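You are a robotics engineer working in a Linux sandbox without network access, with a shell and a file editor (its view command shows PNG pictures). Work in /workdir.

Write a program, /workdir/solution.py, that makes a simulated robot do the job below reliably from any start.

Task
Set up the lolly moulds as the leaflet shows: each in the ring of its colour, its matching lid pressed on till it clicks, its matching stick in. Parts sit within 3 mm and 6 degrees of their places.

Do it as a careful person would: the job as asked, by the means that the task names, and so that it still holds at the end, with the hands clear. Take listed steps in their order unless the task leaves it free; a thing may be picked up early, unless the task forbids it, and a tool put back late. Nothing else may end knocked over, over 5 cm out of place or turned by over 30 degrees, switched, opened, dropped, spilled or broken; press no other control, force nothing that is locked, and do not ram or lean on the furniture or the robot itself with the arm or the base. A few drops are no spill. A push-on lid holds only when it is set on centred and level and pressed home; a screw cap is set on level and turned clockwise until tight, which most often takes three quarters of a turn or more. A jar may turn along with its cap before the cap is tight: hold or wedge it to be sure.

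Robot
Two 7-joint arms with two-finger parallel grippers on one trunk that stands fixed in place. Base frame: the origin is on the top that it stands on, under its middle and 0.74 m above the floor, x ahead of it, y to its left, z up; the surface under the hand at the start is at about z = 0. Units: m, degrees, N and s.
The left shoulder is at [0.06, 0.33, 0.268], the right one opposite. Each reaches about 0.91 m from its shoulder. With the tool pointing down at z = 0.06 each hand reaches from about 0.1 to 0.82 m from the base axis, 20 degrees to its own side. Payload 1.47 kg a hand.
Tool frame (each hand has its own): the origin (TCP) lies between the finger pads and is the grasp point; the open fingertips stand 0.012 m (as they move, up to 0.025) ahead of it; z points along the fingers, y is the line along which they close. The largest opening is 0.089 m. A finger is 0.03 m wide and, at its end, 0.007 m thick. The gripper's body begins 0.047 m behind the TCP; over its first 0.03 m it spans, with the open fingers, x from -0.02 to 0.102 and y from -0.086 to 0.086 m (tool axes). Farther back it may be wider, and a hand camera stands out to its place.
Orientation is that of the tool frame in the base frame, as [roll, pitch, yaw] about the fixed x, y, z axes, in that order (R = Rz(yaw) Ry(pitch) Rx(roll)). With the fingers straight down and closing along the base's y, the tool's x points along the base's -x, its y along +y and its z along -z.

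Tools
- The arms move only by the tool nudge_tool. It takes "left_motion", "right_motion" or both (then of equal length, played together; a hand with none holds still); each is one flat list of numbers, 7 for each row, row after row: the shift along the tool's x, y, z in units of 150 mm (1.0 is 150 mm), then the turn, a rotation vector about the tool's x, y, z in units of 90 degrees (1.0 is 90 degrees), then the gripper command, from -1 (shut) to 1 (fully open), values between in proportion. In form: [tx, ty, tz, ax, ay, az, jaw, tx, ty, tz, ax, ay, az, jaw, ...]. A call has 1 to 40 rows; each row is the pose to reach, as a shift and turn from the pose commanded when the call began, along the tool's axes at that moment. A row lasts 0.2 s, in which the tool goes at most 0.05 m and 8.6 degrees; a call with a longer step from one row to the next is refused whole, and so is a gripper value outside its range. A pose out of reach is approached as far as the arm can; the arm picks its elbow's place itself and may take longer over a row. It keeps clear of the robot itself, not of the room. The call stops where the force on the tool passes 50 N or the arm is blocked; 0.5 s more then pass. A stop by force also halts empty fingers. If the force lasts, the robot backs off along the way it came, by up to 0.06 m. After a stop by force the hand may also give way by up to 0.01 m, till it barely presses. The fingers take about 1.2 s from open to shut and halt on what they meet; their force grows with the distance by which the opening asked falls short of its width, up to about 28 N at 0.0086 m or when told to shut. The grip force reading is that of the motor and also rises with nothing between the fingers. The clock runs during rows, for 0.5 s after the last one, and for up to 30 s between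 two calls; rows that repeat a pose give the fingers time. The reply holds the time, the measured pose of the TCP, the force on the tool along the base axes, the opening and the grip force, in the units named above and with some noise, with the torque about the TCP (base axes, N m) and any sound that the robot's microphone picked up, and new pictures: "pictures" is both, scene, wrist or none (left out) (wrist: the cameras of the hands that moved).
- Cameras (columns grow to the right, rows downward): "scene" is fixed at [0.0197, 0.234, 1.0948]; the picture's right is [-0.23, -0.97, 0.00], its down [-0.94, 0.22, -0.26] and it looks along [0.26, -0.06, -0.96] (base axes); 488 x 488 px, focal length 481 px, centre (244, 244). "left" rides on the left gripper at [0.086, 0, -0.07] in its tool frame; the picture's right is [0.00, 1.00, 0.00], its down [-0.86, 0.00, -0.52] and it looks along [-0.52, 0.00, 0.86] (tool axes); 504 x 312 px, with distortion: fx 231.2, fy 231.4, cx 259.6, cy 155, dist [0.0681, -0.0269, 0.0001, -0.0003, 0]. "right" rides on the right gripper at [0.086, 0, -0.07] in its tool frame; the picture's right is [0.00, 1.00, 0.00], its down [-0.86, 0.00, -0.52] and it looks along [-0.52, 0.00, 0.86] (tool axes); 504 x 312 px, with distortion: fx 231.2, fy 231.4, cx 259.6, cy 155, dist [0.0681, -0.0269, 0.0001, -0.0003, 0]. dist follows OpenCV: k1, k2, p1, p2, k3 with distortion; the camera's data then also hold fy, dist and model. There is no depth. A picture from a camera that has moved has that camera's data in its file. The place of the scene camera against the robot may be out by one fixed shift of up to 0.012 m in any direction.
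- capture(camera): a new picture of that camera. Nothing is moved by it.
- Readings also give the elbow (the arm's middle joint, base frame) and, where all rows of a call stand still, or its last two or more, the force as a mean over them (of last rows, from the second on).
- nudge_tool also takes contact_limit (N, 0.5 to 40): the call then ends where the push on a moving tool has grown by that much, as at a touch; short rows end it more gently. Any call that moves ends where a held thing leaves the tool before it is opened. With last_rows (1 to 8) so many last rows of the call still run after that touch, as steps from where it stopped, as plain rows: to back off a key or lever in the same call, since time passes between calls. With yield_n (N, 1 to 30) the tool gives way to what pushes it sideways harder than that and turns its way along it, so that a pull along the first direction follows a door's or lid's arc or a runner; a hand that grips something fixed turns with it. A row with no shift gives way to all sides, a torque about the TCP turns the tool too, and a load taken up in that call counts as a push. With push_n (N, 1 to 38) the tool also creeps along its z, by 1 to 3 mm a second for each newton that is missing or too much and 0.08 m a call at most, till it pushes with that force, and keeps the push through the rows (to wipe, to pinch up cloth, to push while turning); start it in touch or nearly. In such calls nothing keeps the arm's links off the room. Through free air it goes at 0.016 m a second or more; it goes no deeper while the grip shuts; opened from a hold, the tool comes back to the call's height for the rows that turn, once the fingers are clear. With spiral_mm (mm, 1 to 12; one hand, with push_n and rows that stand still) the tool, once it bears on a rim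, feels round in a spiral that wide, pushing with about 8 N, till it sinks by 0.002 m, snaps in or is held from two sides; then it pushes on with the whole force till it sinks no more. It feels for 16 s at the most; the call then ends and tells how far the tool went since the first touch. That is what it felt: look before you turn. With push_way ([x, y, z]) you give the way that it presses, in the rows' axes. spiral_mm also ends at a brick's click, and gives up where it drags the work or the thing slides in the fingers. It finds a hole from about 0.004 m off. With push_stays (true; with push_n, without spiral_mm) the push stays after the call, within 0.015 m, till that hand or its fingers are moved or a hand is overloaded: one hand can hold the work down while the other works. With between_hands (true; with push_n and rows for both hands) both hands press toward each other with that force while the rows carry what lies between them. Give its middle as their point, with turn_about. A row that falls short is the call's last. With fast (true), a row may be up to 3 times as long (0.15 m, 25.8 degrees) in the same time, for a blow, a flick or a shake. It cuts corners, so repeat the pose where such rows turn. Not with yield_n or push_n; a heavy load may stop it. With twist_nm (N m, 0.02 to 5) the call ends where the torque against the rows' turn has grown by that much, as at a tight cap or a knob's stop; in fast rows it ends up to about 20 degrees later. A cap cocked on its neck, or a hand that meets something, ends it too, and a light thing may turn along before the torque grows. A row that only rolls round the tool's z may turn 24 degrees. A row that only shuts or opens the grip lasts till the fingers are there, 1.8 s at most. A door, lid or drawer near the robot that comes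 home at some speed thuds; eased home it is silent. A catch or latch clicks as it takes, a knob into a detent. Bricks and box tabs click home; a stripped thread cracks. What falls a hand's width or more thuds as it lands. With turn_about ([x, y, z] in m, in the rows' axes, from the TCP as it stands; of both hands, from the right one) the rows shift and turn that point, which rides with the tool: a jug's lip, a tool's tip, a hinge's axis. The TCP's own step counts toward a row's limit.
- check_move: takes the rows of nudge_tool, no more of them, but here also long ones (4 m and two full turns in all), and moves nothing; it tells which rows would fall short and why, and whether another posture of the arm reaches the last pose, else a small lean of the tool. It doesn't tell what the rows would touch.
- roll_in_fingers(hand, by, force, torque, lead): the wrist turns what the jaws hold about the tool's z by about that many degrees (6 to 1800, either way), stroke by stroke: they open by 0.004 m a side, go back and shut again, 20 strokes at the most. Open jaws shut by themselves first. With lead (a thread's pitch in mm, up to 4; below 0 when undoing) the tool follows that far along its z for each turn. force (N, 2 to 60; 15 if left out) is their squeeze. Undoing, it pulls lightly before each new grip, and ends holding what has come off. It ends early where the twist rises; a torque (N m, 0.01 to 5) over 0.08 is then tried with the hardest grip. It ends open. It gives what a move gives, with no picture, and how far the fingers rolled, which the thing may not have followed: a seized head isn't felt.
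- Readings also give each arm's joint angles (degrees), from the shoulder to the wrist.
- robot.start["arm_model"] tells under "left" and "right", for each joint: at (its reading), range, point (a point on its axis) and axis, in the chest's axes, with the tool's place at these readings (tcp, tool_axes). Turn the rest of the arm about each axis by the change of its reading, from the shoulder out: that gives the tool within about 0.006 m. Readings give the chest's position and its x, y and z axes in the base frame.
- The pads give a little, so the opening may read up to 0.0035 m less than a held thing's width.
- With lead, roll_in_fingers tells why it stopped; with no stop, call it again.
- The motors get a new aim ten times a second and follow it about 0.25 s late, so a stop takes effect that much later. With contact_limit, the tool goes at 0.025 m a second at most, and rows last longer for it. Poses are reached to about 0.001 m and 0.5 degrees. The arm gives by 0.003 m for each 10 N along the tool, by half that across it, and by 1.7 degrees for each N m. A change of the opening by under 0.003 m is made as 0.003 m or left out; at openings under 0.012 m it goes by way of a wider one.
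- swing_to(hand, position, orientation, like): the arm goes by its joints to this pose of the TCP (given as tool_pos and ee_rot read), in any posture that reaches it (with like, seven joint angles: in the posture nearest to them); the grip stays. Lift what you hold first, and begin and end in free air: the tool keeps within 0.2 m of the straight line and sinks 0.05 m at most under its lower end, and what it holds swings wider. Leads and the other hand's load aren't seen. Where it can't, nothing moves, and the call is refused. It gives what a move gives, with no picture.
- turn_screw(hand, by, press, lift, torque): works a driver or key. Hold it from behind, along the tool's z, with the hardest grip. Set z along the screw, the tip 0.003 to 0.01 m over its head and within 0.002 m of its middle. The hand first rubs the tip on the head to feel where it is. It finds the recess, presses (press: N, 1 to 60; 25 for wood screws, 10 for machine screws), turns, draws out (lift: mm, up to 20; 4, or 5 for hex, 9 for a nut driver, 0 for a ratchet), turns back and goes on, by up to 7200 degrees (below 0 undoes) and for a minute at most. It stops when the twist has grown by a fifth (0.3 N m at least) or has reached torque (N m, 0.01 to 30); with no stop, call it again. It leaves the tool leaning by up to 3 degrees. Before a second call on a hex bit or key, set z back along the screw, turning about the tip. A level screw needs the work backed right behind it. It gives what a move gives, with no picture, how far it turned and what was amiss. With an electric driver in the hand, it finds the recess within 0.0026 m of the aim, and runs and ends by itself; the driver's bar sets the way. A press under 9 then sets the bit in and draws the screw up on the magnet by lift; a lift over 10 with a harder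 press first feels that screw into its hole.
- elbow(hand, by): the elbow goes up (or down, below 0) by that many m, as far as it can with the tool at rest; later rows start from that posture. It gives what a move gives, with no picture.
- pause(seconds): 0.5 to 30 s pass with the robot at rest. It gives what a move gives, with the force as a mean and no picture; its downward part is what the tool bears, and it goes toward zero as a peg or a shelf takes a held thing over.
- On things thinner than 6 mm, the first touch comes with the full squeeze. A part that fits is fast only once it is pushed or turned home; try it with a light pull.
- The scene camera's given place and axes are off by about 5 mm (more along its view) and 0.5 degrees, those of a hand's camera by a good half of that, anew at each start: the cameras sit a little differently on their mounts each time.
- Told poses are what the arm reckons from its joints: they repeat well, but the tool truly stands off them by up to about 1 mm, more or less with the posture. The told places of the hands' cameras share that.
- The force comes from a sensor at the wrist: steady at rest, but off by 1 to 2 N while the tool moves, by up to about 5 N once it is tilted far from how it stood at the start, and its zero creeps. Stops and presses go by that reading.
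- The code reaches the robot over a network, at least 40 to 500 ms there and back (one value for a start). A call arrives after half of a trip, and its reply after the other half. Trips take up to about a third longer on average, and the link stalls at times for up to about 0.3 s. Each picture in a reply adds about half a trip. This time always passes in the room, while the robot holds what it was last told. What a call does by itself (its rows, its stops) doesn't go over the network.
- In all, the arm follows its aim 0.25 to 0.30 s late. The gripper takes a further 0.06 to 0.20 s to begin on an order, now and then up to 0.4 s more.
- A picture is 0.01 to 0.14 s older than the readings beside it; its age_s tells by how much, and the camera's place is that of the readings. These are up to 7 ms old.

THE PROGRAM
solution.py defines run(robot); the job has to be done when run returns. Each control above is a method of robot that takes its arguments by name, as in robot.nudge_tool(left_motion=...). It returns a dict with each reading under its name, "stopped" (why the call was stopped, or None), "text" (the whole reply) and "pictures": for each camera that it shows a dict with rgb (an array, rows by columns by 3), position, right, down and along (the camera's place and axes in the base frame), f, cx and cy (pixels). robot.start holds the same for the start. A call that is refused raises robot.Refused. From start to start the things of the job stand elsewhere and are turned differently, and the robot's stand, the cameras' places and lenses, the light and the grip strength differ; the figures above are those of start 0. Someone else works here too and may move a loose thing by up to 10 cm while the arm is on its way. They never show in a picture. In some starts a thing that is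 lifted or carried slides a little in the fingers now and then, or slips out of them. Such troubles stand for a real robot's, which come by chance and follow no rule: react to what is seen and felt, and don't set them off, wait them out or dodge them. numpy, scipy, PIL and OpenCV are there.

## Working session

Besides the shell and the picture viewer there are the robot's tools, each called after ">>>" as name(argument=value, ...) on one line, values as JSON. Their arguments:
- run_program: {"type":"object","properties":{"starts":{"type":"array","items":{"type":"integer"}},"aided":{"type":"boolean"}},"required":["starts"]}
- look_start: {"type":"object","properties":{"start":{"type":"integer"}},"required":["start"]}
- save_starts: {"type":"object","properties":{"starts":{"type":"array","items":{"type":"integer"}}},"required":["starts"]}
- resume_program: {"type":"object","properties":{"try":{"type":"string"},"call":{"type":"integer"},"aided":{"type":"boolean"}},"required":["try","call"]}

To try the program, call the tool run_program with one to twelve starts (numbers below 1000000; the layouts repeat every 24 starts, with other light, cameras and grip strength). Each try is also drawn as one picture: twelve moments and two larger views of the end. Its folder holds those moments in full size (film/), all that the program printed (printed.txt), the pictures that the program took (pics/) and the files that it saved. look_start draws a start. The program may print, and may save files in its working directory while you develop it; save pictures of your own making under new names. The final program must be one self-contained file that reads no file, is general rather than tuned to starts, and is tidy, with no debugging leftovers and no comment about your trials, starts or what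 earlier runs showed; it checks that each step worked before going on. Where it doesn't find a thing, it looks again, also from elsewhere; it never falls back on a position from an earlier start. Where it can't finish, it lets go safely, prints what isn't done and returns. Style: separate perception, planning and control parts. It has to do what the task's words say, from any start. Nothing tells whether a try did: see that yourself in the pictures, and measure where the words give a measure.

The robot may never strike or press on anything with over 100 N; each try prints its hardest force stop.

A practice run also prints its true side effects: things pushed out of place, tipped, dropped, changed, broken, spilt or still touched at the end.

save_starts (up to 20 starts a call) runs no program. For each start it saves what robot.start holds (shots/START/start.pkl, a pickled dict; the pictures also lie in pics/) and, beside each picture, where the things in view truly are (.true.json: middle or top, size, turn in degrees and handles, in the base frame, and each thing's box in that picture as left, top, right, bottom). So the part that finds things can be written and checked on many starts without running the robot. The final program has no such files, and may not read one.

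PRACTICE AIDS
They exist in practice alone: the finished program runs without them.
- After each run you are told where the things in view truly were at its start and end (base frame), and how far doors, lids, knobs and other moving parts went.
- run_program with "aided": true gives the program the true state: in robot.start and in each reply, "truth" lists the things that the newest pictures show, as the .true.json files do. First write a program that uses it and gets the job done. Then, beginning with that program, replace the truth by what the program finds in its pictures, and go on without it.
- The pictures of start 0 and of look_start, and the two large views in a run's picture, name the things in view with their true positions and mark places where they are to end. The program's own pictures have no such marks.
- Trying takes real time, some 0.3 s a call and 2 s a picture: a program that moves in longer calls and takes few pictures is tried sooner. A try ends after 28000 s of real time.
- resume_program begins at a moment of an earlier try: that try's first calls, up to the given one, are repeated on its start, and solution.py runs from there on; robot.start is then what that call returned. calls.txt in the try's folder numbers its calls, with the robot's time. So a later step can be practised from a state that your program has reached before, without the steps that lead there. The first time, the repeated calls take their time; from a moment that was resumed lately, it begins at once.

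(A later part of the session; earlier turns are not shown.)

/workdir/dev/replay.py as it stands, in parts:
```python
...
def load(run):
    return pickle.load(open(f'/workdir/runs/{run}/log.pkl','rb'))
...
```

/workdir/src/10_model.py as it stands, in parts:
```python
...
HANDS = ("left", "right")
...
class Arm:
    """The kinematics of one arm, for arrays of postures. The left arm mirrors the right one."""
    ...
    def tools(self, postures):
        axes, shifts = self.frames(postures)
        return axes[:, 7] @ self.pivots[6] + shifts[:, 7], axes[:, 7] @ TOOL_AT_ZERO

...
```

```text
start 7: the program ran to its end; ended at 556 s after 284 calls; force stops 0; side effects: none; picture: runs/013_start7/film.png
truly, at the start (base frame, m): lolly stand middle [0.26, 0.19, 0.021], turned -90.0 degrees; red lolly mould middle [0.38, 0.174, 0.038], turned -168.0 degrees; red lolly stick middle [0.45, -0.039, 0.064], turned -82.0 degrees; orange lolly mould middle [0.436, 0.259, 0.038], turned 52.0 degrees; orange lolly stick middle [0.435, 0.074, 0.064], turned -82.0 degrees; yellow lolly mould middle [0.344, 0.45, 0.038], turned 149.0 degrees; yellow lolly stick middle [0.455, -0.077, 0.064], turned -82.0 degrees; green lolly mould middle [0.256, 0.46, 0.038], turned 137.0 degrees; green lolly stick middle [0.46, -0.114, 0.064], turned -82.0 degrees; blue lolly mould middle [0.238, 0.369, 0.038], turned -156.0 degrees; blue lolly stick middle [0.44, 0.036, 0.064], turned -82.0 degrees; purple lolly stick middle [0.445, -0.001, 0.064], turned -82.0 degrees; red mould lid middle [0.078, 0.194, 0.012], turned -153.0 degrees; orange mould lid middle [0.276, 0.026, 0.012], turned 103.0 degrees; yellow mould lid middle [0.139, 0.115, 0.012], turned 77.0 degrees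; green mould lid middle [0.225, -0.101, 0.012], turned -118.0 degrees
truly, at the end (base frame, m): lolly stand middle [0.26, 0.19, 0.021], turned -90.0 degrees; red lolly mould middle [0.295, 0.257, 0.044], turned -152.0 degrees; red lolly stick middle [0.295, 0.257, 0.079], turned -97.0 degrees; orange lolly mould middle [0.294, 0.191, 0.044], turned -9.0 degrees; orange lolly stick middle [0.295, 0.191, 0.079], turned -67.0 degrees; yellow lolly mould middle [0.294, 0.122, 0.044], turned 103.0 degrees; yellow lolly stick middle [0.294, 0.123, 0.079], turned -52.0 degrees; green lolly mould middle [0.226, 0.258, 0.044], turned 16.0 degrees; green lolly stick middle [0.226, 0.258, 0.079], turned -22.0 degrees; blue lolly mould middle [0.226, 0.19, 0.044], turned 101.0 degrees; blue lolly stick middle [0.226, 0.19, 0.079], turned -67.0 degrees; purple lolly mould middle [0.226, 0.122, 0.044], turned -156.0 degrees; purple lolly stick middle [0.226, 0.122, 0.079], turned -97.0 degrees; red mould lid middle [0.295, 0.257, 0.083], turned -109.0 degrees; orange mould lid middle [0.294, 0.191, 0.083], turned 14.0 degrees; yellow mould lid middle [0.294, 0.122, 0.083], turned 92.0 degrees
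special ('mould', 'blue') [ 0.236  0.369 -0.   ] left 1 0 True
special ('lid', 'red') [ 0.077  0.193 -0.   ] left 1 0 True
All six moulds are set up.

start 8: the program ran to its end; ended at 172 s after 123 calls; force stops 0; side effects: ly mould orange is still touched; picture: runs/013_start8/film.png
truly, at the start (base frame, m): lolly stand middle [0.182, -0.03, 0.021], turned -167.0 degrees; red lolly mould middle [0.229, 0.187, 0.038], turned 116.0 degrees; red lolly stick middle [0.384, -0.312, 0.064], turned -86.0 degrees; orange lolly mould middle [0.11, 0.193, 0.038], turned -45.0 degrees; orange lolly stick middle [0.377, -0.198, 0.064], turned -86.0 degrees; yellow lolly mould middle [0.309, 0.23, 0.038], turned 82.0 degrees; yellow lolly stick middle [0.387, -0.35, 0.064], turned -86.0 degrees; green lolly mould middle [0.395, 0.071, 0.038], turned 132.0 degrees; green lolly stick middle [0.389, -0.388, 0.064], turned -86.0 degrees; blue lolly mould middle [0.351, 0.148, 0.038], turned 88.0 degrees; blue lolly stick middle [0.379, -0.236, 0.064], turned -86.0 degrees; purple lolly mould middle [0.486, -0.073, 0.038], turned -67.0 degrees; purple lolly stick middle [0.382, -0.274, 0.064], turned -86.0 degrees; red mould lid middle [0.517, -0.163, 0.012], turned -16.0 degrees; orange mould lid middle [0.259, -0.265, 0.012], turned 28.0 degrees; yellow mould lid middle [0.391, -0.015, 0.012], turned -98.0 degrees
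truly, at the end (base frame, m): lolly stand middle [0.182, -0.03, 0.021], turned -167.0 degrees; red lolly mould middle [0.256, -0.046, 0.044], turned 52.0 degrees; red lolly stick middle [0.384, -0.312, 0.064], turned -86.0 degrees; orange lolly mould middle [0.111, 0.193, 0.183], turned -46.0 degrees; orange lolly stick middle [0.377, -0.198, 0.064], turned -86.0 degrees; yellow lolly mould middle [0.309, 0.23, 0.038], turned 82.0 degrees; yellow lolly stick middle [0.387, -0.35, 0.064], turned -86.0 degrees; green lolly mould middle [0.241, 0.019, 0.044], turned 133.0 degrees; green lolly stick middle [0.389, -0.388, 0.064], turned -86.0 degrees; blue lolly mould middle [0.174, 0.004, 0.044], turned 149.0 degrees; blue lolly stick middle [0.379, -0.236, 0.064], turned -86.0 degrees; purple lolly mould middle [0.108, -0.012, 0.044], turned 144.0 degrees; purple lolly stick middle [0.382, -0.274, 0.064], turned -86.0 degrees; red mould lid middle [0.517, -0.163, 0.012], turned -16.0 degrees; orange mould lid middle [0.259, -0.265, 0.012], turned 28.0 degrees; yellow mould lid middle [0.391, -0.015, 0.012], turned -98.0 degrees
41. -24. 149. 163. -70. -94.] [ 39.  24.  45.  94. 163. -70.  57.] [115. -41. -24. 149. 163. -70. -94.]
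REFUSED swing_to it found no way there; nothing moved
swing failed left [115. -41. -24. 149. 163. -70. -94.] [ 26.  33.  68.  95. 149. -74. -20.] [115. -41. -24. 149. 163. -70. -94.]
REFUSED swing_to it found no way there; nothing moved
swing failed left [115. -41. -24. 149. 163. -70. -94.] [ 26.  32.  66.  95. 150. -73.  68.] [115. -41. -24. 149. 163. -70. -94.]
REFUSED swing_to it found no way there; nothing moved
swing failed left [115. -41. -24. 149. 163. -70. -94.] [ 36.  24.  49.  95. 161. -70. 148.] [115. -41. -24. 149. 163. -70. -94.]
REFUSED swing_to it found no way there; nothing moved
swing failed left [115. -41. -24. 149. 163. -70. -94.] [  51.   20.   28.   94.  170.  -68. -129.] [115. -41. -24. 149. 163. -70. -94.]
orange mould: no clear way for the arm
REFUSED swing_to it found no way there; nothing moved
swing failed left [115. -41. -24. 149. 163. -70. -94.] [ 38.  24.  47.  94. 161. -70. -31.] [115. -41. -24. 149. 163. -70. -94.]
REFUSED swing_to it found no way there; nothing moved
swing failed left [115. -41. -24. 149. 163. -70. -94.] [ 39.  24.  45.  94. 163. -70.  57.] [115. -41. -24. 149. 163. -70. -94.]
REFUSED swing_to it found no way there; nothing moved
swing failed left [115. -41. -24. 149. 163. -70. -94.] [ 26.  33.  68.  95. 149. -74. -20.] [115. -41. -24. 149. 163. -70. -94.]
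REFUSED swing_to it found no way there; nothing moved
swing failed left [115. -41. -24. 149. 163. -70. -94.] [ 26.  32.  66.  95. 150. -73.  68.] [115. -41. -24. 149. 163. -70. -94.]
REFUSED swing_to it found no way there; nothing moved
swing failed left [115. -41. -24. 149. 163. -70. -94.] [ 36.  24.  49.  95. 161. -70. 148.] [115. -41. -24. 149. 163. -70. -94.]
REFUSED swing_to it found no way there; nothing moved
swing failed left [115. -41. -24. 149. 163. -70. -94.] [  51.   20.   28.   94.  170.  -68. -129.] [115. -41. -24. 149. 163. -70. -94.]
orange mould: no clear way for the arm
Traceback (most recent call last):
  File "solution.py", line 1571, in run
    _run(r)
    ~~~~^^^
  File "solution.py", line 1534, in run
    Job(robot).run()
    ~~~~~~~~~~~~~~^^
  File "solution.py", line 1527, in run
    self.set_up((name, colour))
    ~~~~~~~~~~~^^^^^^^^^^^^^^^^
  File "solution.py", line 1517, in set_up
    if self.load: raise Setback('stuck with load')  # DEV
                  ^^^^^^^^^^^^^^^^^^^^^^^^^^^^^^^^
<run_path>.Setback: stuck with load

start 9: the program ran to its end; ended at 346 s after 210 calls; force stops 0; side effects: ly lid orange is still touched; picture: runs/013_start9/film.png
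truly, at the start (base frame, m): lolly stand middle [0.187, -0.111, 0.021], turned -19.0 degrees; red lolly mould middle [0.275, 0.045, 0.038], turned 136.0 degrees; red lolly stick middle [0.306, -0.397, 0.064], turned -91.0 degrees; orange lolly mould middle [0.437, -0.009, 0.038], turned 86.0 degrees; orange lolly stick middle [0.308, -0.283, 0.064], turned -91.0 degrees; yellow lolly mould middle [0.421, 0.137, 0.038], turned -89.0 degrees; yellow lolly stick middle [0.306, -0.435, 0.064], turned -91.0 degrees; green lolly mould middle [0.401, -0.084, 0.038], turned 44.0 degrees; green lolly stick middle [0.305, -0.473, 0.064], turned -91.0 degrees; blue lolly mould middle [0.41, -0.172, 0.038], turned -29.0 degrees; blue lolly stick middle [0.308, -0.321, 0.064], turned -91.0 degrees; purple lolly mould middle [0.353, 0.059, 0.038], turned -159.0 degrees; purple lolly stick middle [0.307, -0.359, 0.064], turned -91.0 degrees; red mould lid middle [0.375, -0.61, 0.012], turned 135.0 degrees; orange mould lid middle [0.07, -0.507, 0.012], turned 51.0 degrees; yellow mould lid middle [0.393, -0.377, 0.012], turned -138.0 degrees
truly, at the end (base frame, m): lolly stand middle [0.187, -0.111, 0.021], turned -19.0 degrees; red lolly mould middle [0.133, -0.057, 0.044], turned -130.0 degrees; red lolly stick middle [0.306, -0.397, 0.064], turned -91.0 degrees; orange lolly mould middle [0.198, -0.08, 0.044], turned 56.0 degrees; orange lolly stick middle [0.308, -0.283, 0.064], turned -91.0 degrees; yellow lolly mould middle [0.262, -0.102, 0.044], turned -137.0 degrees; yellow lolly stick middle [0.306, -0.435, 0.064], turned -91.0 degrees; green lolly mould middle [0.112, -0.122, 0.044], turned 59.0 degrees; green lolly stick middle [0.305, -0.473, 0.064], turned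 -91.0 degrees; blue lolly mould middle [0.175, -0.144, 0.044], turned -87.0 degrees; blue lolly stick middle [0.308, -0.321, 0.064], turned -91.0 degrees; purple lolly mould middle [0.239, -0.165, 0.044], turned -96.0 degrees; purple lolly stick middle [0.307, -0.359, 0.064], turned -91.0 degrees; red mould lid middle [0.375, -0.61, 0.012], turned 135.0 degrees; orange mould lid middle [0.267, -0.446, 0.27], turned 100.0 degrees; yellow mould lid middle [0.262, -0.102, 0.083], turned -137.0 degrees
 [-29. -16.  26. 127. 159. -76.  72.] [-16.  16.  90. 123. 162. -58.   8.] [-29. -16.  26. 127. 159. -76.  72.]
REFUSED swing_to it found no way there; nothing moved
swing failed right [-29. -16.  26. 127. 159. -76.  72.] [-38.  19. 106. 129. 158. -58. 111.] [-29. -16.  26. 127. 159. -76.  72.]
REFUSED swing_to it found no way there; nothing moved
swing failed right [-29. -16.  26. 127. 159. -76.  72.] [-30.  19. 110. 130. 159. -58. -73.] [-29. -16.  26. 127. 159. -76.  72.]
REFUSED swing_to it found no way there; nothing moved
swing failed right [-29. -16.  26. 127. 159. -76.  72.] [-42.  22. 113. 132. 156. -59. 145.] [-29. -16.  26. 127. 159. -76.  72.]
REFUSED swing_to it found no way there; nothing moved
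swing failed right [-29. -16.  26. 127. 159. -76.  72.] [-33.  26. 106. 130. 151. -61. 120.] [-29. -16.  26. 127. 159. -76.  72.]
orange lid: no clear way for the arm
REFUSED swing_to it found no way there; nothing moved
swing failed right [-29. -16.  26. 127. 159. -76.  72.] [-32.  21. 103. 128. 155. -60. 100.] [-29. -16.  26. 127. 159. -76.  72.]
REFUSED swing_to it found no way there; nothing moved
swing failed right [-29. -16.  26. 127. 159. -76.  72.] [-16.  16.  90. 123. 162. -58.   8.] [-29. -16.  26. 127. 159. -76.  72.]
REFUSED swing_to it found no way there; nothing moved
swing failed right [-29. -16.  26. 127. 159. -76.  72.] [-38.  19. 106. 129. 158. -58. 111.] [-29. -16.  26. 127. 159. -76.  72.]
REFUSED swing_to it found no way there; nothing moved
swing failed right [-29. -16.  26. 127. 159. -76.  72.] [-30.  19. 110. 130. 159. -58. -73.] [-29. -16.  26. 127. 159. -76.  72.]
REFUSED swing_to it found no way there; nothing moved
swing failed right [-29. -16.  26. 127. 159. -76.  72.] [-42.  22. 113. 132. 156. -59. 145.] [-29. -16.  26. 127. 159. -76.  72.]
REFUSED swing_to it found no way there; nothing moved
swing failed right [-29. -16.  26. 127. 159. -76.  72.] [-33.  26. 106. 130. 151. -61. 120.] [-29. -16.  26. 127. 159. -76.  72.]
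orange lid: no clear way for the arm
Traceback (most recent call last):
  File "solution.py", line 1571, in run
    _run(r)
    ~~~~^^^
  File "solution.py", line 1534, in run
    Job(robot).run()
    ~~~~~~~~~~~~~~^^
  File "solution.py", line 1527, in run
    self.set_up((name, colour))
    ~~~~~~~~~~~^^^^^^^^^^^^^^^^
  File "solution.py", line 1517, in set_up
    if self.load: raise Setback('stuck with load')  # DEV
                  ^^^^^^^^^^^^^^^^^^^^^^^^^^^^^^^^
<run_path>.Setback: stuck with load

start 10: the program ran to its end; ended at 134 s after 98 calls; force stops 0; side effects: ly mould green is still touched; picture: runs/013_start10/film.png
truly, at the start (base frame, m): lolly stand middle [0.247, 0.175, 0.021], turned -76.0 degrees; red lolly stick middle [0.395, -0.036, 0.064], turned -94.0 degrees; orange lolly stick middle [0.403, 0.078, 0.064], turned -94.0 degrees; yellow lolly mould middle [0.405, 0.415, 0.038], turned -112.0 degrees; yellow lolly stick middle [0.393, -0.074, 0.064], turned -94.0 degrees; green lolly mould middle [0.38, 0.49, 0.038], turned -89.0 degrees; green lolly stick middle [0.39, -0.112, 0.064], turned -94.0 degrees; blue lolly mould middle [0.214, 0.384, 0.038], turned -124.0 degrees; blue lolly stick middle [0.4, 0.04, 0.064], turned -94.0 degrees; purple lolly mould middle [0.33, 0.338, 0.038], turned -92.0 degrees; purple lolly stick middle [0.398, 0.002, 0.064], turned -94.0 degrees; red mould lid middle [0.205, -0.003, 0.012], turned -172.0 degrees; orange mould lid middle [0.307, -0.131, 0.012], turned -155.0 degrees; yellow mould lid middle [0.399, 0.221, 0.012], turned 151.0 degrees; green mould lid middle [0.189, -0.216, 0.012], turned -110.0 degrees; blue mould lid middle [0.075, -0.078, 0.012],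 turned -109.0 degrees
truly, at the end (base frame, m): lolly stand middle [0.247, 0.175, 0.021], turned -76.0 degrees; red lolly mould middle [0.265, 0.249, 0.044], turned 102.0 degrees; red lolly stick middle [0.395, -0.036, 0.064], turned -94.0 degrees; orange lolly mould middle [0.157, 0.605, 0.038], turned -165.0 degrees; orange lolly stick middle [0.403, 0.078, 0.064], turned -94.0 degrees; yellow lolly mould middle [0.405, 0.415, 0.038], turned -112.0 degrees; yellow lolly stick middle [0.393, -0.074, 0.064], turned -94.0 degrees; green lolly mould middle [0.38, 0.489, 0.183], turned -89.0 degrees; green lolly stick middle [0.39, -0.112, 0.064], turned -94.0 degrees; blue lolly mould middle [0.214, 0.384, 0.038], turned -124.0 degrees; blue lolly stick middle [0.4, 0.04, 0.064], turned -94.0 degrees; purple lolly mould middle [0.33, 0.338, 0.038], turned -92.0 degrees; purple lolly stick middle [0.398, 0.002, 0.064], turned -94.0 degrees; red mould lid middle [0.205, -0.003, 0.012], turned -172.0 degrees; orange mould lid middle [0.307, -0.131, 0.012], turned -155.0 degrees; yellow mould lid middle [0.399, 0.221, 0.012], turned 151.0 degrees
ft [ -81.   15.   64.  109.  165.  -65. -102.] [  98.  -43.  -35.  147.  156.  -72. -101.] [ -81.   15.   64.  109.  165.  -65. -102.]
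REFUSED swing_to it found no way there; nothing moved
swing failed left [ -81.   15.   64.  109.  165.  -65. -102.] [  94.  -41.  -34.  147.  157.  -71. -120.] [ -81.   15.   64.  109.  165.  -65. -102.]
REFUSED swing_to it found no way there; nothing moved
swing failed left [ -81.   15.   64.  109.  165.  -65. -102.] [ 88. -39. -31. 146. 160. -69. 101.] [ -81.   15.   64.  109.  165.  -65. -102.]
REFUSED swing_to it found no way there; nothing moved
swing failed left [ -81.   15.   64.  109.  165.  -65. -102.] [  80.  -36.  -27.  146.  164.  -68. -101.] [ -81.   15.   64.  109.  165.  -65. -102.]
green mould: no clear way for the arm
REFUSED swing_to it found no way there; nothing moved
swing failed left [ -81.   15.   64.  109.  165.  -65. -102.] [  91.  -40.  -33.  146.  159.  -70. -107.] [ -81.   15.   64.  109.  165.  -65. -102.]
REFUSED swing_to it found no way there; nothing moved
swing failed left [ -81.   15.   64.  109.  165.  -65. -102.] [ 93. -41. -33. 147. 158. -70. -76.] [ -81.   15.   64.  109.  165.  -65. -102.]
REFUSED swing_to it found no way there; nothing moved
swing failed left [ -81.   15.   64.  109.  165.  -65. -102.] [  98.  -43.  -35.  147.  156.  -72. -101.] [ -81.   15.   64.  109.  165.  -65. -102.]
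REFUSED swing_to it found no way there; nothing moved
swing failed left [ -81.   15.   64.  109.  165.  -65. -102.] [  94.  -41.  -34.  147.  157.  -71. -120.] [ -81.   15.   64.  109.  165.  -65. -102.]
REFUSED swing_to it found no way there; nothing moved
swing failed left [ -81.   15.   64.  109.  165.  -65. -102.] [ 88. -39. -31. 146. 160. -69. 101.] [ -81.   15.   64.  109.  165.  -65. -102.]
REFUSED swing_to it found no way there; nothing moved
swing failed left [ -81.   15.   64.  109.  165.  -65. -102.] [  80.  -36.  -27.  146.  164.  -68. -101.] [ -81.   15.   64.  109.  165.  -65. -102.]
green mould: no clear way for the arm
Traceback (most recent call last):
  File "solution.py", line 1571, in run
    _run(r)
    ~~~~^^^
  File "solution.py", line 1534, in run
    Job(robot).run()
    ~~~~~~~~~~~~~~^^
  File "solution.py", line 1527, in run
    self.set_up((name, colour))
    ~~~~~~~~~~~^^^^^^^^^^^^^^^^
  File "solution.py", line 1517, in set_up
    if self.load: raise Setback('stuck with load')  # DEV
                  ^^^^^^^^^^^^^^^^^^^^^^^^^^^^^^^^
<run_path>.Setback: stuck with load

start 11: the program ran to its end; ended at 369 s after 245 calls; force stops 0; side effects: ly lid green is still touched; picture: runs/013_start11/film.png
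truly, at the start (base frame, m): lolly stand middle [0.257, -0.091, 0.021], turned -88.0 degrees; red lolly mould middle [0.452, 0.15, 0.038], turned -154.0 degrees; red lolly stick middle [0.382, -0.323, 0.064], turned -90.0 degrees; orange lolly mould middle [0.3, 0.288, 0.038], turned -23.0 degrees; orange lolly stick middle [0.382, -0.209, 0.064], turned -90.0 degrees; yellow lolly mould middle [0.444, 0.037, 0.038], turned -156.0 degrees; yellow lolly stick middle [0.382, -0.361, 0.064], turned -90.0 degrees; green lolly mould middle [0.46, -0.132, 0.038], turned -74.0 degrees; green lolly stick middle [0.382, -0.399, 0.064], turned -90.0 degrees; blue lolly mould middle [0.219, 0.072, 0.038], turned 49.0 degrees; blue lolly stick middle [0.382, -0.247, 0.064], turned -90.0 degrees; purple lolly mould middle [0.096, 0.107, 0.038], turned -44.0 degrees; purple lolly stick middle [0.382, -0.285, 0.064], turned -90.0 degrees; red mould lid middle [0.285, -0.406, 0.012], turned -55.0 degrees; orange mould lid middle [0.43, -0.488, 0.012], turned -37.0 degrees; green mould lid middle [0.131, -0.178, 0.012], turned 67.0 degrees
truly, at the end (base frame, m): lolly stand middle [0.257, -0.091, 0.021], turned -88.0 degrees; red lolly mould middle [0.289, -0.021, 0.044], turned -61.0 degrees; red lolly stick middle [0.382, -0.323, 0.064], turned -90.0 degrees; orange lolly mould middle [0.291, -0.089, 0.044], turned -56.0 degrees; orange lolly stick middle [0.382, -0.209, 0.064], turned -90.0 degrees; yellow lolly mould middle [0.294, -0.157, 0.044], turned -172.0 degrees; yellow lolly stick middle [0.382, -0.361, 0.064], turned -90.0 degrees; green lolly mould middle [0.221, -0.024, 0.044], turned -15.0 degrees; green lolly stick middle [0.382, -0.399, 0.064], turned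 -90.0 degrees; blue lolly mould middle [0.223, -0.092, 0.044], turned -57.0 degrees; blue lolly stick middle [0.382, -0.247, 0.064], turned -90.0 degrees; purple lolly mould middle [0.225, -0.161, 0.044], turned -43.0 degrees; purple lolly stick middle [0.382, -0.285, 0.064], turned -90.0 degrees; red mould lid middle [0.289, -0.021, 0.083], turned -57.0 degrees; orange mould lid middle [0.291, -0.089, 0.083], turned -9.0 degrees; green mould lid middle [0.13, -0.179, 0.193], turned 68.0 degrees
ht [118. -39. -31. 147. 160. -69. -34.] [ 11.  24.  69. 111. 155. -62. -14.] [118. -39. -31. 147. 160. -69. -34.]
REFUSED swing_to it found no way there; nothing moved
swing failed right [118. -39. -31. 147. 160. -69. -34.] [ 23.  18.  51. 109. 164. -60. -10.] [118. -39. -31. 147. 160. -69. -34.]
REFUSED swing_to it found no way there; nothing moved
swing failed right [118. -39. -31. 147. 160. -69. -34.] [ 10.  25.  67. 109. 154. -63.  27.] [118. -39. -31. 147. 160. -69. -34.]
REFUSED swing_to it found no way there; nothing moved
swing failed right [118. -39. -31. 147. 160. -69. -34.] [ 15.  19.  63. 112. 160. -61. -34.] [118. -39. -31. 147. 160. -69. -34.]
REFUSED swing_to it found no way there; nothing moved
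swing failed right [118. -39. -31. 147. 160. -69. -34.] [  2.  12.  63. 117. 167. -58. 117.] [118. -39. -31. 147. 160. -69. -34.]
green lid: no clear way for the arm
REFUSED swing_to it found no way there; nothing moved
swing failed right [118. -39. -31. 147. 160. -69. -34.] [ 13.  23.  64. 110. 157. -62.  -2.] [118. -39. -31. 147. 160. -69. -34.]
REFUSED swing_to it found no way there; nothing moved
swing failed right [118. -39. -31. 147. 160. -69. -34.] [ 11.  24.  69. 111. 155. -62. -14.] [118. -39. -31. 147. 160. -69. -34.]
REFUSED swing_to it found no way there; nothing moved
swing failed right [118. -39. -31. 147. 160. -69. -34.] [ 23.  18.  51. 109. 164. -60. -10.] [118. -39. -31. 147. 160. -69. -34.]
REFUSED swing_to it found no way there; nothing moved
swing failed right [118. -39. -31. 147. 160. -69. -34.] [ 10.  25.  67. 109. 154. -63.  27.] [118. -39. -31. 147. 160. -69. -34.]
REFUSED swing_to it found no way there; nothing moved
swing failed right [118. -39. -31. 147. 160. -69. -34.] [ 15.  19.  63. 112. 160. -61. -34.] [118. -39. -31. 147. 160. -69. -34.]
REFUSED swing_to it found no way there; nothing moved
swing failed right [118. -39. -31. 147. 160. -69. -34.] [  2.  12.  63. 117. 167. -58. 117.] [118. -39. -31. 147. 160. -69. -34.]
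green lid: no clear way for the arm
Traceback (most recent call last):
  File "solution.py", line 1571, in run
    _run(r)
    ~~~~^^^
  File "solution.py", line 1534, in run
    Job(robot).run()
    ~~~~~~~~~~~~~~^^
  File "solution.py", line 1527, in run
    self.set_up((name, colour))
    ~~~~~~~~~~~^^^^^^^^^^^^^^^^
  File "solution.py", line 1517, in set_up
    if self.load: raise Setback('stuck with load')  # DEV
                  ^^^^^^^^^^^^^^^^^^^^^^^^^^^^^^^^
<run_path>.Setback: stuck with load

start 12: the program ran to its end; ended at 97 s after 84 calls; force stops 0; side effects: ly mould purple is still touched; picture: runs/013_start12/film.png
truly, at the start (base frame, m): lolly stand middle [0.26, 0.09, 0.021], turned -90.0 degrees; red lolly mould middle [0.414, 0.384, 0.038], turned -44.0 degrees; red lolly stick middle [0.391, -0.143, 0.064], turned -94.0 degrees; orange lolly mould middle [0.244, 0.518, 0.038], turned 141.0 degrees; orange lolly stick middle [0.399, -0.029, 0.064], turned -94.0 degrees; yellow lolly mould middle [0.443, 0.099, 0.038], turned -1.0 degrees; yellow lolly stick middle [0.388, -0.181, 0.064], turned -94.0 degrees; green lolly mould middle [0.329, 0.295, 0.038], turned -103.0 degrees; green lolly stick middle [0.386, -0.219, 0.064], turned -94.0 degrees; blue lolly mould middle [0.436, 0.225, 0.038], turned -11.0 degrees; blue lolly stick middle [0.396, -0.067, 0.064], turned -94.0 degrees; purple lolly stick middle [0.393, -0.105, 0.064], turned -94.0 degrees; red mould lid middle [0.45, -0.333, 0.012], turned 93.0 degrees; blue mould lid middle [0.198, 0.268, 0.012], turned -178.0 degrees; purple mould lid middle [0.25, -0.109, 0.012], turned 126.0 degrees; stick holder middle [0.392, -0.124, 0.04], turned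 -94.0 degrees
truly, at the end (base frame, m): lolly stand middle [0.26, 0.09, 0.021], turned -90.0 degrees; red lolly mould middle [0.414, 0.384, 0.038], turned -44.0 degrees; red lolly stick middle [0.391, -0.143, 0.064], turned -94.0 degrees; orange lolly mould middle [0.244, 0.518, 0.038], turned 141.0 degrees; orange lolly stick middle [0.399, -0.029, 0.064], turned -94.0 degrees; yellow lolly mould middle [0.295, 0.022, 0.044], turned -16.0 degrees; yellow lolly stick middle [0.388, -0.181, 0.064], turned -94.0 degrees; green lolly mould middle [0.329, 0.295, 0.038], turned -103.0 degrees; green lolly stick middle [0.386, -0.219, 0.064], turned -94.0 degrees; blue lolly mould middle [0.436, 0.225, 0.038], turned -11.0 degrees; blue lolly stick middle [0.396, -0.067, 0.064], turned -94.0 degrees; purple lolly mould middle [0.071, 0.194, 0.182], turned -161.0 degrees; purple lolly stick middle [0.393, -0.105, 0.064], turned -94.0 degrees; red mould lid middle [0.45, -0.333, 0.012], turned 93.0 degrees; orange mould lid middle [0.16, -0.137, 0.012], turned 37.0 degrees; yellow mould lid middle [0.131, 0.091, 0.012], turned 155.0 degrees
hing moved
swing failed left [ 126.  -42.  -21.  151.  165.  -70. -139.] [   5.   13.   65.  110.  167.  -65. -135.] [ 126.  -42.  -21.  151.  165.  -70. -139.]
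REFUSED swing_to it found no way there; nothing moved
swing failed left [ 126.  -42.  -21.  151.  165.  -70. -139.] [  4.  13.  67. 110. 166. -65.  61.] [ 126.  -42.  -21.  151.  165.  -70. -139.]
REFUSED swing_to it found no way there; nothing moved
swing failed left [ 126.  -42.  -21.  151.  165.  -70. -139.] [ -5.  23.  83. 111. 155. -68. -92.] [ 126.  -42.  -21.  151.  165.  -70. -139.]
REFUSED swing_to it found no way there; nothing moved
swing failed left [ 126.  -42.  -21.  151.  165.  -70. -139.] [ 14.  10.  54. 110. 171. -64.  86.] [ 126.  -42.  -21.  151.  165.  -70. -139.]
purple mould: no clear way for the arm
REFUSED swing_to it found no way there; nothing moved
swing failed left [ 126.  -42.  -21.  151.  165.  -70. -139.] [  10.   11.   59.  110.  170.  -65. -122.] [ 126.  -42.  -21.  151.  165.  -70. -139.]
REFUSED swing_to it found no way there; nothing moved
swing failed left [ 126.  -42.  -21.  151.  165.  -70. -139.] [ 13.  10.  54. 110. 171. -64. -94.] [ 126.  -42.  -21.  151.  165.  -70. -139.]
REFUSED swing_to it found no way there; nothing moved
swing failed left [ 126.  -42.  -21.  151.  165.  -70. -139.] [   5.   13.   65.  110.  167.  -65. -135.] [ 126.  -42.  -21.  151.  165.  -70. -139.]
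REFUSED swing_to it found no way there; nothing moved
swing failed left [ 126.  -42.  -21.  151.  165.  -70. -139.] [  4.  13.  67. 110. 166. -65.  61.] [ 126.  -42.  -21.  151.  165.  -70. -139.]
REFUSED swing_to it found no way there; nothing moved
swing failed left [ 126.  -42.  -21.  151.  165.  -70. -139.] [ -5.  23.  83. 111. 155. -68. -92.] [ 126.  -42.  -21.  151.  165.  -70. -139.]
REFUSED swing_to it found no way there; nothing moved
swing failed left [ 126.  -42.  -21.  151.  165.  -70. -139.] [ 14.  10.  54. 110. 171. -64.  86.] [ 126.  -42.  -21.  151.  165.  -70. -139.]
purple mould: no clear way for the arm
Traceback (most recent call last):
  File "solution.py", line 1571, in run
    _run(r)
    ~~~~^^^
  File "solution.py", line 1534, in run
    Job(robot).run()
    ~~~~~~~~~~~~~~^^
  File "solution.py", line 1527, in run
    self.set_up((name, colour))
    ~~~~~~~~~~~^^^^^^^^^^^^^^^^
  File "solution.py", line 1517, in set_up
    if self.load: raise Setback('stuck with load')  # DEV
                  ^^^^^^^^^^^^^^^^^^^^^^^^^^^^^^^^
<run_path>.Setback: stuck with load

start 13: the program ran to its end; ended at 289 s after 192 calls; force stops 0; side effects: ly lid orange is still touched; picture: runs/013_start13/film.png
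truly, at the start (base frame, m): lolly stand middle [0.251, -0.044, 0.021], turned -89.0 degrees; red lolly mould middle [0.452, 0.194, 0.038], turned 138.0 degrees; red lolly stick middle [0.38, -0.271, 0.064], turned -90.0 degrees; orange lolly mould middle [0.442, 0.293, 0.038], turned 69.0 degrees; orange lolly stick middle [0.379, -0.157, 0.064], turned -90.0 degrees; yellow lolly stick middle [0.38, -0.309, 0.064], turned -90.0 degrees; green lolly mould middle [0.266, 0.433, 0.038], turned 23.0 degrees; green lolly stick middle [0.38, -0.347, 0.064], turned -90.0 degrees; blue lolly mould middle [0.349, 0.164, 0.038], turned 172.0 degrees; blue lolly stick middle [0.379, -0.195, 0.064], turned -90.0 degrees; purple lolly stick middle [0.379, -0.233, 0.064], turned -90.0 degrees; red mould lid middle [0.229, -0.461, 0.012], turned 137.0 degrees; orange mould lid middle [0.082, -0.209, 0.012], turned -111.0 degrees; yellow mould lid middle [0.525, -0.364, 0.012], turned 125.0 degrees; green mould lid middle [0.498, -0.258, 0.012], turned -111.0 degrees; blue mould lid middle [0.412, 0.008, 0.012], turned -144.0 degrees
truly, at the end (base frame, m): lolly stand middle [0.251, -0.044, 0.021], turned -89.0 degrees; red lolly mould middle [0.284, 0.026, 0.044], turned 121.0 degrees; red lolly stick middle [0.38, -0.271, 0.064], turned -90.0 degrees; orange lolly mould middle [0.285, -0.043, 0.044], turned 84.0 degrees; orange lolly stick middle [0.379, -0.157, 0.064], turned -90.0 degrees; yellow lolly mould middle [0.287, -0.11, 0.044], turned 57.0 degrees; yellow lolly stick middle [0.38, -0.309, 0.064], turned -90.0 degrees; green lolly mould middle [0.216, 0.024, 0.044], turned -67.0 degrees; green lolly stick middle [0.38, -0.347, 0.064], turned -90.0 degrees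; blue lolly mould middle [0.217, -0.045, 0.044], turned 156.0 degrees; blue lolly stick middle [0.379, -0.195, 0.064], turned -90.0 degrees; purple lolly mould middle [0.218, -0.112, 0.044], turned 148.0 degrees; purple lolly stick middle [0.379, -0.233, 0.064], turned -90.0 degrees; red mould lid middle [0.229, -0.461, 0.012], turned 137.0 degrees; orange mould lid middle [0.081, -0.209, 0.192], turned -111.0 degrees; yellow mould lid middle [0.525, -0.364, 0.012], turned 125.0 degrees
 162. -72. -91.] [  1.  19.  67. 114. 160. -60. -88.] [130. -48. -23. 154. 162. -72. -91.]
REFUSED swing_to it found no way there; nothing moved
swing failed right [130. -48. -23. 154. 162. -72. -91.] [  -7.   17.   73.  117.  161.  -59. -120.] [130. -48. -23. 154. 162. -72. -91.]
REFUSED swing_to it found no way there; nothing moved
swing failed right [130. -48. -23. 154. 162. -72. -91.] [ 10.  24.  58. 106. 157. -63. -14.] [130. -48. -23. 154. 162. -72. -91.]
REFUSED swing_to it found no way there; nothing moved
swing failed right [130. -48. -23. 154. 162. -72. -91.] [ -3.  22.  74. 114. 156. -61. -84.] [130. -48. -23. 154. 162. -72. -91.]
REFUSED swing_to it found no way there; nothing moved
swing failed right [130. -48. -23. 154. 162. -72. -91.] [  4.  24.  59. 106. 157. -63.  57.] [130. -48. -23. 154. 162. -72. -91.]
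orange lid: no clear way for the arm
REFUSED swing_to it found no way there; nothing moved
swing failed right [130. -48. -23. 154. 162. -72. -91.] [  -1.   16.   67.  115.  163.  -59. -106.] [130. -48. -23. 154. 162. -72. -91.]
REFUSED swing_to it found no way there; nothing moved
swing failed right [130. -48. -23. 154. 162. -72. -91.] [  1.  19.  67. 114. 160. -60. -88.] [130. -48. -23. 154. 162. -72. -91.]
REFUSED swing_to it found no way there; nothing moved
swing failed right [130. -48. -23. 154. 162. -72. -91.] [  -7.   17.   73.  117.  161.  -59. -120.] [130. -48. -23. 154. 162. -72. -91.]
REFUSED swing_to it found no way there; nothing moved
swing failed right [130. -48. -23. 154. 162. -72. -91.] [ 10.  24.  58. 106. 157. -63. -14.] [130. -48. -23. 154. 162. -72. -91.]
REFUSED swing_to it found no way there; nothing moved
swing failed right [130. -48. -23. 154. 162. -72. -91.] [ -3.  22.  74. 114. 156. -61. -84.] [130. -48. -23. 154. 162. -72. -91.]
REFUSED swing_to it found no way there; nothing moved
swing failed right [130. -48. -23. 154. 162. -72. -91.] [  4.  24.  59. 106. 157. -63.  57.] [130. -48. -23. 154. 162. -72. -91.]
orange lid: no clear way for the arm
Traceback (most recent call last):
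  File "solution.py", line 1571, in run
    _run(r)
    ~~~~^^^
  File "solution.py", line 1534, in run
    Job(robot).run()
    ~~~~~~~~~~~~~~^^
  File "solution.py", line 1527, in run
    self.set_up((name, colour))
    ~~~~~~~~~~~^^^^^^^^^^^^^^^^
  File "solution.py", line 1517, in set_up
    if self.load: raise Setback('stuck with load')  # DEV
                  ^^^^^^^^^^^^^^^^^^^^^^^^^^^^^^^^
<run_path>.Setback: stuck with load
```

```bash
cd /workdir/dev && cat > t_swings.py <<'E'
from replay import *
import glob,os
rows=[]
for d in sorted(glob.glob('/workdir/runs/01[23]_start*')):
    log=load(os.path.basename(d)); start=log[0][2]
    arms={h:Arm(h,start['arm_model'][h],start['chest position']) for h in HANDS}
    rd=dict(start); seen=set()
    for n,(name,k,r) in enumerate(log):
        if name=='swing_to':
            h=k['hand']; a=np.radians(rd[h+'_joint angles']); b=np.radians(k['like'])
            key=(tuple(np.round(a,1)),tuple(np.round(b,1)))
            if key not in seen:
                seen.add(key)
                q=a+np.linspace(0,1,31)[:,None]*(b-a); P,A=arms[h].tools(q)
                tilt=np.degrees(np.arccos(np.clip(A[:,:,2]@A[0,:,2],-1,1))).max()
                astray=np.linalg.norm(P-np.linspace(P[0],P[-1],31),axis=1).max(); sink=P[[0,-1],2].min()-P[:,2].min()
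                ok=not isinstance(r,str)
                off=np.abs(np.array(r[h+'_joint angles'])-k['like']).max() if ok else -1
                rows.append((os.path.basename(d)[4:],n,h,rd[h+'_finger_force']>10,ok,tilt,astray,sink,off,np.degrees(a).round(),np.degrees(b).round(),(r['time']-rd['time']) if ok else 0))
        if not isinstance(r,str): rd={**rd,**{x:y for x,y in r.items() if y is not None}}
L=[r for r in rows if r[3]]
print('loaded ok tilts',np.sort([round(r[5]) for r in L if r[4]])[-25:])
print('loaded refused tilts',np.sort([round(r[5]) for r in L if not r[4]]))
for r in L:
    if r[4] and r[5]>9: print(r[:3],'tilt %.0f astray %.2f sink %.3f off %.0f'%r[5:9],r[9],r[10],'dt %.1f'%r[11])
U=[r for r in rows if not r[3]]
print('unloaded',len(U),'ok tilts',np.sort([round(r[5]) for r in U if r[4]])[-10:])
for r in U:
    if not r[4] or r[8]>25: print(r[:3],r[4],'tilt %.0f astray %.2f sink %.3f off %.0f'%r[5:9],r[9],r[10])
E
python3 t_swings.py 2>&1 | cut -c1-200 | head -70
```

```text
loaded ok tilts [ 2  2  2  2  3  3  3  3  3  4  4  6  6  7  8  9 10 11 20 21 28 28 29 32
 32]
loaded refused tilts [12 13 14 15 16 16 16 16 17 17 17 17 17 18 18 18 18 18 18 18 19 19 19 19
 19 19 20 20 20 20 20 20 21 21 21 21 21 21 21 21 22 22 22 22 22 23 23 23
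 23 23 23 23 23 23 23 24 24 24 24 25 25 26 26 26 26 27 27 27 28 28 28 28
 28 28 28 28 28 28]
('start0', 93, 'left') tilt 28 astray 0.03 sink 0.000 off 2 [ 10. -40. -25. 149. 163. -70.  86.] [-16. -10.  37. 134. 160. -68.  85.] dt 2.4
('start0', 95, 'left') tilt 20 astray 0.01 sink 0.002 off 0 [-26.   5.  66. 127. 159. -67.  83.] [-43.  21. 100. 120. 157. -66.  83.] dt 1.5
('start13', 81, 'left') tilt 32 astray 0.03 sink 0.000 off 2 [ 130.  -45.  -22.  152.  164.  -72. -106.] [  74.   -2.   18.  112.  148.  -76. -130.] dt 3.3
('start13', 82, 'left') tilt 32 astray 0.03 sink 0.000 off 1 [  75.   -2.   16.  112.  148.  -76. -130.] [  33.   48.   72.   79.  135.  -84. -122.] dt 2.1
('start5', 138, 'left') tilt 29 astray 0.05 sink 0.000 off 3 [-19. -41. -35. 146. 156. -71. -38.] [-34. -11.  37. 134. 158. -68.   1.] dt 2.7
('start5', 139, 'left') tilt 9 astray 0.01 sink 0.000 off 2 [-31. -11.  34. 135. 158. -68.   1.] [-41.   4.  72. 128. 159. -66.  20.] dt 1.6
('start5', 140, 'left') tilt 21 astray 0.02 sink 0.002 off 2 [-39.   4.  70. 128. 159. -66.  20.] [-48.  19. 108. 123. 160. -65.  40.] dt 1.6
('start7', 197, 'right') tilt 11 astray 0.04 sink 0.000 off 2 [ 10. -46.  40. 154.  30.  67. -32.] [ 39.  -3.  15. 111.  12.  72. -30.] dt 2.3
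('start7', 198, 'right') tilt 10 astray 0.02 sink 0.000 off 2 [ 37.  -3.  16. 111.  12.  72. -30.] [ 74.  24.  -1.  93.   0.  63. -17.] dt 1.9
('start9', 175, 'right') tilt 28 astray 0.05 sink 0.000 off 2 [-27. -37. -38. 150. 155. -63.  73.] [-32. -16.  28. 127. 160. -75.  71.] dt 2.5
unloaded 437 ok tilts [ 94  94  95  95  95  95  95  95  95 109]
('start0', 10, 'right') True tilt 9 astray 0.02 sink 0.000 off 45 [ 15.  -5.  14.  82.  10.  99. 105.] [ 70.   0. -60.  60.   0. 120.   0.]
('start0', 17, 'right') True tilt 0 astray 0.00 sink 0.000 off 45 [ 25.  -0. -15.  60.  -0. 120.  -0.] [ 70.   0. -60.  60.   0. 120.   0.]
('start0', 197, 'right') True tilt 1 astray 0.10 sink 0.000 off 46 [ 56.  -3.  12. 121.   1.  62. -22.] [ 70.   0. -60.  60.   0. 120.   0.]
('start0', 214, 'right') True tilt 0 astray 0.00 sink 0.000 off 46 [ 24.   0. -15.  60.   0. 120.   0.] [ 70.   0. -60.  60.   0. 120.   0.]
('start1', 9, 'right') True tilt 9 astray 0.02 sink 0.000 off 34 [ 19.  -4.  10.  82.   9.  99. -76.] [ 70.   0. -60.  60.   0. 120.   0.]
('start1', 16, 'right') True tilt 0 astray 0.00 sink 0.000 off 34 [ 36.   0. -26.  60.  -0. 120.   0.] [ 70.   0. -60.  60.   0. 120.   0.]
('start1', 190, 'right') True tilt 0 astray 0.05 sink 0.000 off 45 [ 58.   0. -48.  60.   0. 120.   0.] [  3.  -0.  -0. 124.  -0.  56. -12.]
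('start1', 191, 'right') True tilt 0 astray 0.00 sink 0.000 off 40 [ 49.  -0. -46. 124.  -0.  56. -12.] [  7.  -0.  -4. 124.  -0.  56.  33.]
('start1', 192, 'right') True tilt 0 astray 0.00 sink 0.000 off 44 [ 47.  -0. -44. 124.  -0.  56.  33.] [  0.  -0.   3. 124.   0.  56. -57.]
('start1', 193, 'right') True tilt 0 astray 0.00 sink 0.000 off 40 [ 44.  -0. -41. 125.  -0.  55. -57.] [  0.  -0.   3. 124.   0.  56.  63.]
('start1', 194, 'right') True tilt 0 astray 0.00 sink 0.000 off 30 [ 40.   0. -37. 124.  -0.  56.  63.] [ 10.  -0.  -7. 124.  -0.  56.  78.]
('start1', 195, 'right') True tilt 0 astray 0.00 sink 0.000 off 25 [ 40.   0. -36. 124.  -0.  56.  78.] [  10.   -0.   -7.  124.   -0.   56. -102.]
('start1', 198, 'right') True tilt 0 astray 0.00 sink 0.000 off 27 [  35.   -3.  -31.  121.   -2.   61. -100.] [  7.  -0.  -4. 124.  -0.  56. -87.]
('start11', 137, 'right') False tilt 61 astray 0.14 sink 0.003 off -1 [ 17. -36. -10. 155.  85.  -4. -86.] [ -13.  -44.  -15.  159.  168.  -64. -124.]
('start11', 138, 'right') False tilt 61 astray 0.12 sink 0.002 off -1 [ 17. -36. -10. 155.  85.  -4. -86.] [   6.  -49.  -23.  161.  161.  -68. -107.]
('start11', 139, 'right') False tilt 61 astray 0.12 sink 0.002 off -1 [ 17. -36. -10. 155.  85.  -4. -86.] [   6.  -49.  -23.  161.  161.  -68. -167.]
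('start11', 140, 'right') False tilt 61 astray 0.11 sink 0.001 off -1 [ 17. -36. -10. 155.  85.  -4. -86.] [ 22. -56. -29. 162. 155. -72. -92.]
('start11', 141, 'right') False tilt 61 astray 0.13 sink 0.003 off -1 [ 17. -36. -10. 155.  85.  -4. -86.] [  -4.  -46.  -19.  160.  165.  -65. -101.]
('start11', 142, 'right') False tilt 61 astray 0.13 sink 0.002 off -1 [ 17. -36. -10. 155.  85.  -4. -86.] [  4. -48. -22. 160. 162. -67. -94.]
('start11', 148, 'right') False tilt 61 astray 0.14 sink 0.003 off -1 [ 17. -36.  -9. 155.  84.  -4. -86.] [ -12.  -44.  -16.  160.  168.  -64. -108.]
('start11', 150, 'right') False tilt 61 astray 0.12 sink 0.002 off -1 [ 17. -36.  -9. 155.  84.  -4. -86.] [  7. -50. -24. 161. 161. -68. -91.]
('start12', 42, 'left') True tilt 94 astray 0.13 sink 0.000 off 100 [ 12.  10.  -0.  48.   0. 123.   0.] [ 70. -16. -11.  99.  82.  26. -54.]
('start13', 68, 'left') True tilt 95 astray 0.13 sink 0.000 off 101 [ 16.  11.  -6.  46.   1. 124.  -1.] [ 71. -17. -13.  99.  83.  26. -63.]
('start13', 146, 'right') False tilt 91 astray 0.12 sink 0.000 off -1 [ 15.  10.  -4.  47.   1. 123.  -0.] [ 65. -16. -11. 102.  84.  30. -59.]
('start13', 147, 'right') True tilt 91 astray 0.12 sink 0.000 off 100 [ 15.  10.  -4.  47.   1. 123.  -0.] [ 64. -16. -11. 102.  84.  30.  83.]
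('start13', 148, 'right') False tilt 91 astray 0.12 sink 0.000 off -1 [163. -43. -61.  70. 141. -34. -17.] [ 118.  -42.  -20.  158.  165.  -63. -131.]
('start13', 149, 'right') False tilt 91 astray 0.12 sink 0.000 off -1 [163. -43. -61.  70. 141. -34. -17.] [ 113.  -41.  -18.  158.  167.  -63. -134.]
('start13', 150, 'right') False tilt 91 astray 0.14 sink 0.000 off -1 [163. -43. -61.  70. 141. -34. -17.] [142. -52. -31. 160. 155. -70. -93.]
('start2', 55, 'left') True tilt 94 astray 0.12 sink 0.000 off 103 [ 16.  10.  -5.  46.   1. 123.  -1.] [ 67. -15. -17.  97.  81.  27. -10.]
('start3', 43, 'left') False tilt 95 astray 0.12 sink 0.000 off -1 [ 19.  10.  -9.  47.   2. 123.  -1.] [ 54. -16. -14.  99.  84.  26. -59.]
('start3', 44, 'left') False tilt 96 astray 0.12 sink 0.000 off -1 [ 19.  10.  -9.  47.   2. 123.  -1.] [ 60. -18. -17. 100.  81.  25. -54.]
('start3', 45, 'left') False tilt 96 astray 0.13 sink 0.000 off -1 [ 19.  10.  -9.  47.   2. 123.  -1.] [ 62. -19. -18. 100.  81.  25. -52.]
('start3', 46, 'left') True tilt 95 astray 0.12 sink 0.000 off 246 [ 19.  10.  -9.  47.   2. 123.  -1.] [ 57. -17. -16. 100.  83.  26. -71.]
('start5', 75, 'left') False tilt 91 astray 0.12 sink 0.003 off -1 [ 15.  10.  -5.  46.   1. 123.  -1.] [-36.  12.  48.  76.  74.  29.  -5.]
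('start5', 76, 'left') False tilt 91 astray 0.12 sink 0.002 off -1 [ 15.  10.  -5.  46.   1. 123.  -1.] [-36.  12.  48.  76.  75.  29. -13.]
('start5', 77, 'left') False tilt 91 astray 0.12 sink 0.002 off -1 [ 15.  10.  -5.  46.   1. 123.  -1.] [-36.  12.  48.  76.  75.  29.  17.]
('start5', 78, 'left') False tilt 82 astray 0.08 sink 0.006 off -1 [ 15.  10.  -5.  46.   1. 123.  -1.] [-25.  16.  39.  70.  62.  48.  -1.]
('start5', 79, 'left') False tilt 91 astray 0.12 sink 0.003 off -1 [ 15.  10.  -5.  46.   1. 123.  -1.] [-35.  13.  48.  77.  74.  29. -34.]
('start5', 80, 'left') False tilt 93 astray 0.13 sink 0.003 off -1 [ 15.  10.  -5.  46.   1. 123.  -1.] [-41.   9.  50.  83.  86.  30.  51.]
('start5', 111, 'left') True tilt 95 astray 0.14 sink 0.000 off 250 [ 15.  10.  -5.  46.   1. 123.  -1.] [ 12. -16. -15.  98.  82.  27. -10.]
('start5', 113, 'left') True tilt 53 astray 0.05 sink 0.000 off 28 [ 77. -31. -69.  83. -84. -42. -88.] [ 54. -35. -54. 105.  -2. -51. -31.]
('start6', 81, 'left') True tilt 94 astray 0.12 sink 0.000 off 243 [ 15.  10.  -4.  47.   1. 123.  -0.] [ 53. -16. -15.  98.  82.  26. -14.]
('start6', 82, 'left') True tilt 42 astray 0.06 sink 0.000 off 62 [ 143.  -27.  -87.   60. -161.  -33. -153.] [ 131.  -31.  -72.   83.  -81.  -42. -121.]
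('start8', 81, 'left') True tilt 95 astray 0.12 sink 0.000 off 102 [ 16.  10.  -5.  47.   1. 123.  -1.] [ 66. -16. -15.  98.  82.  27.  -8.]
```

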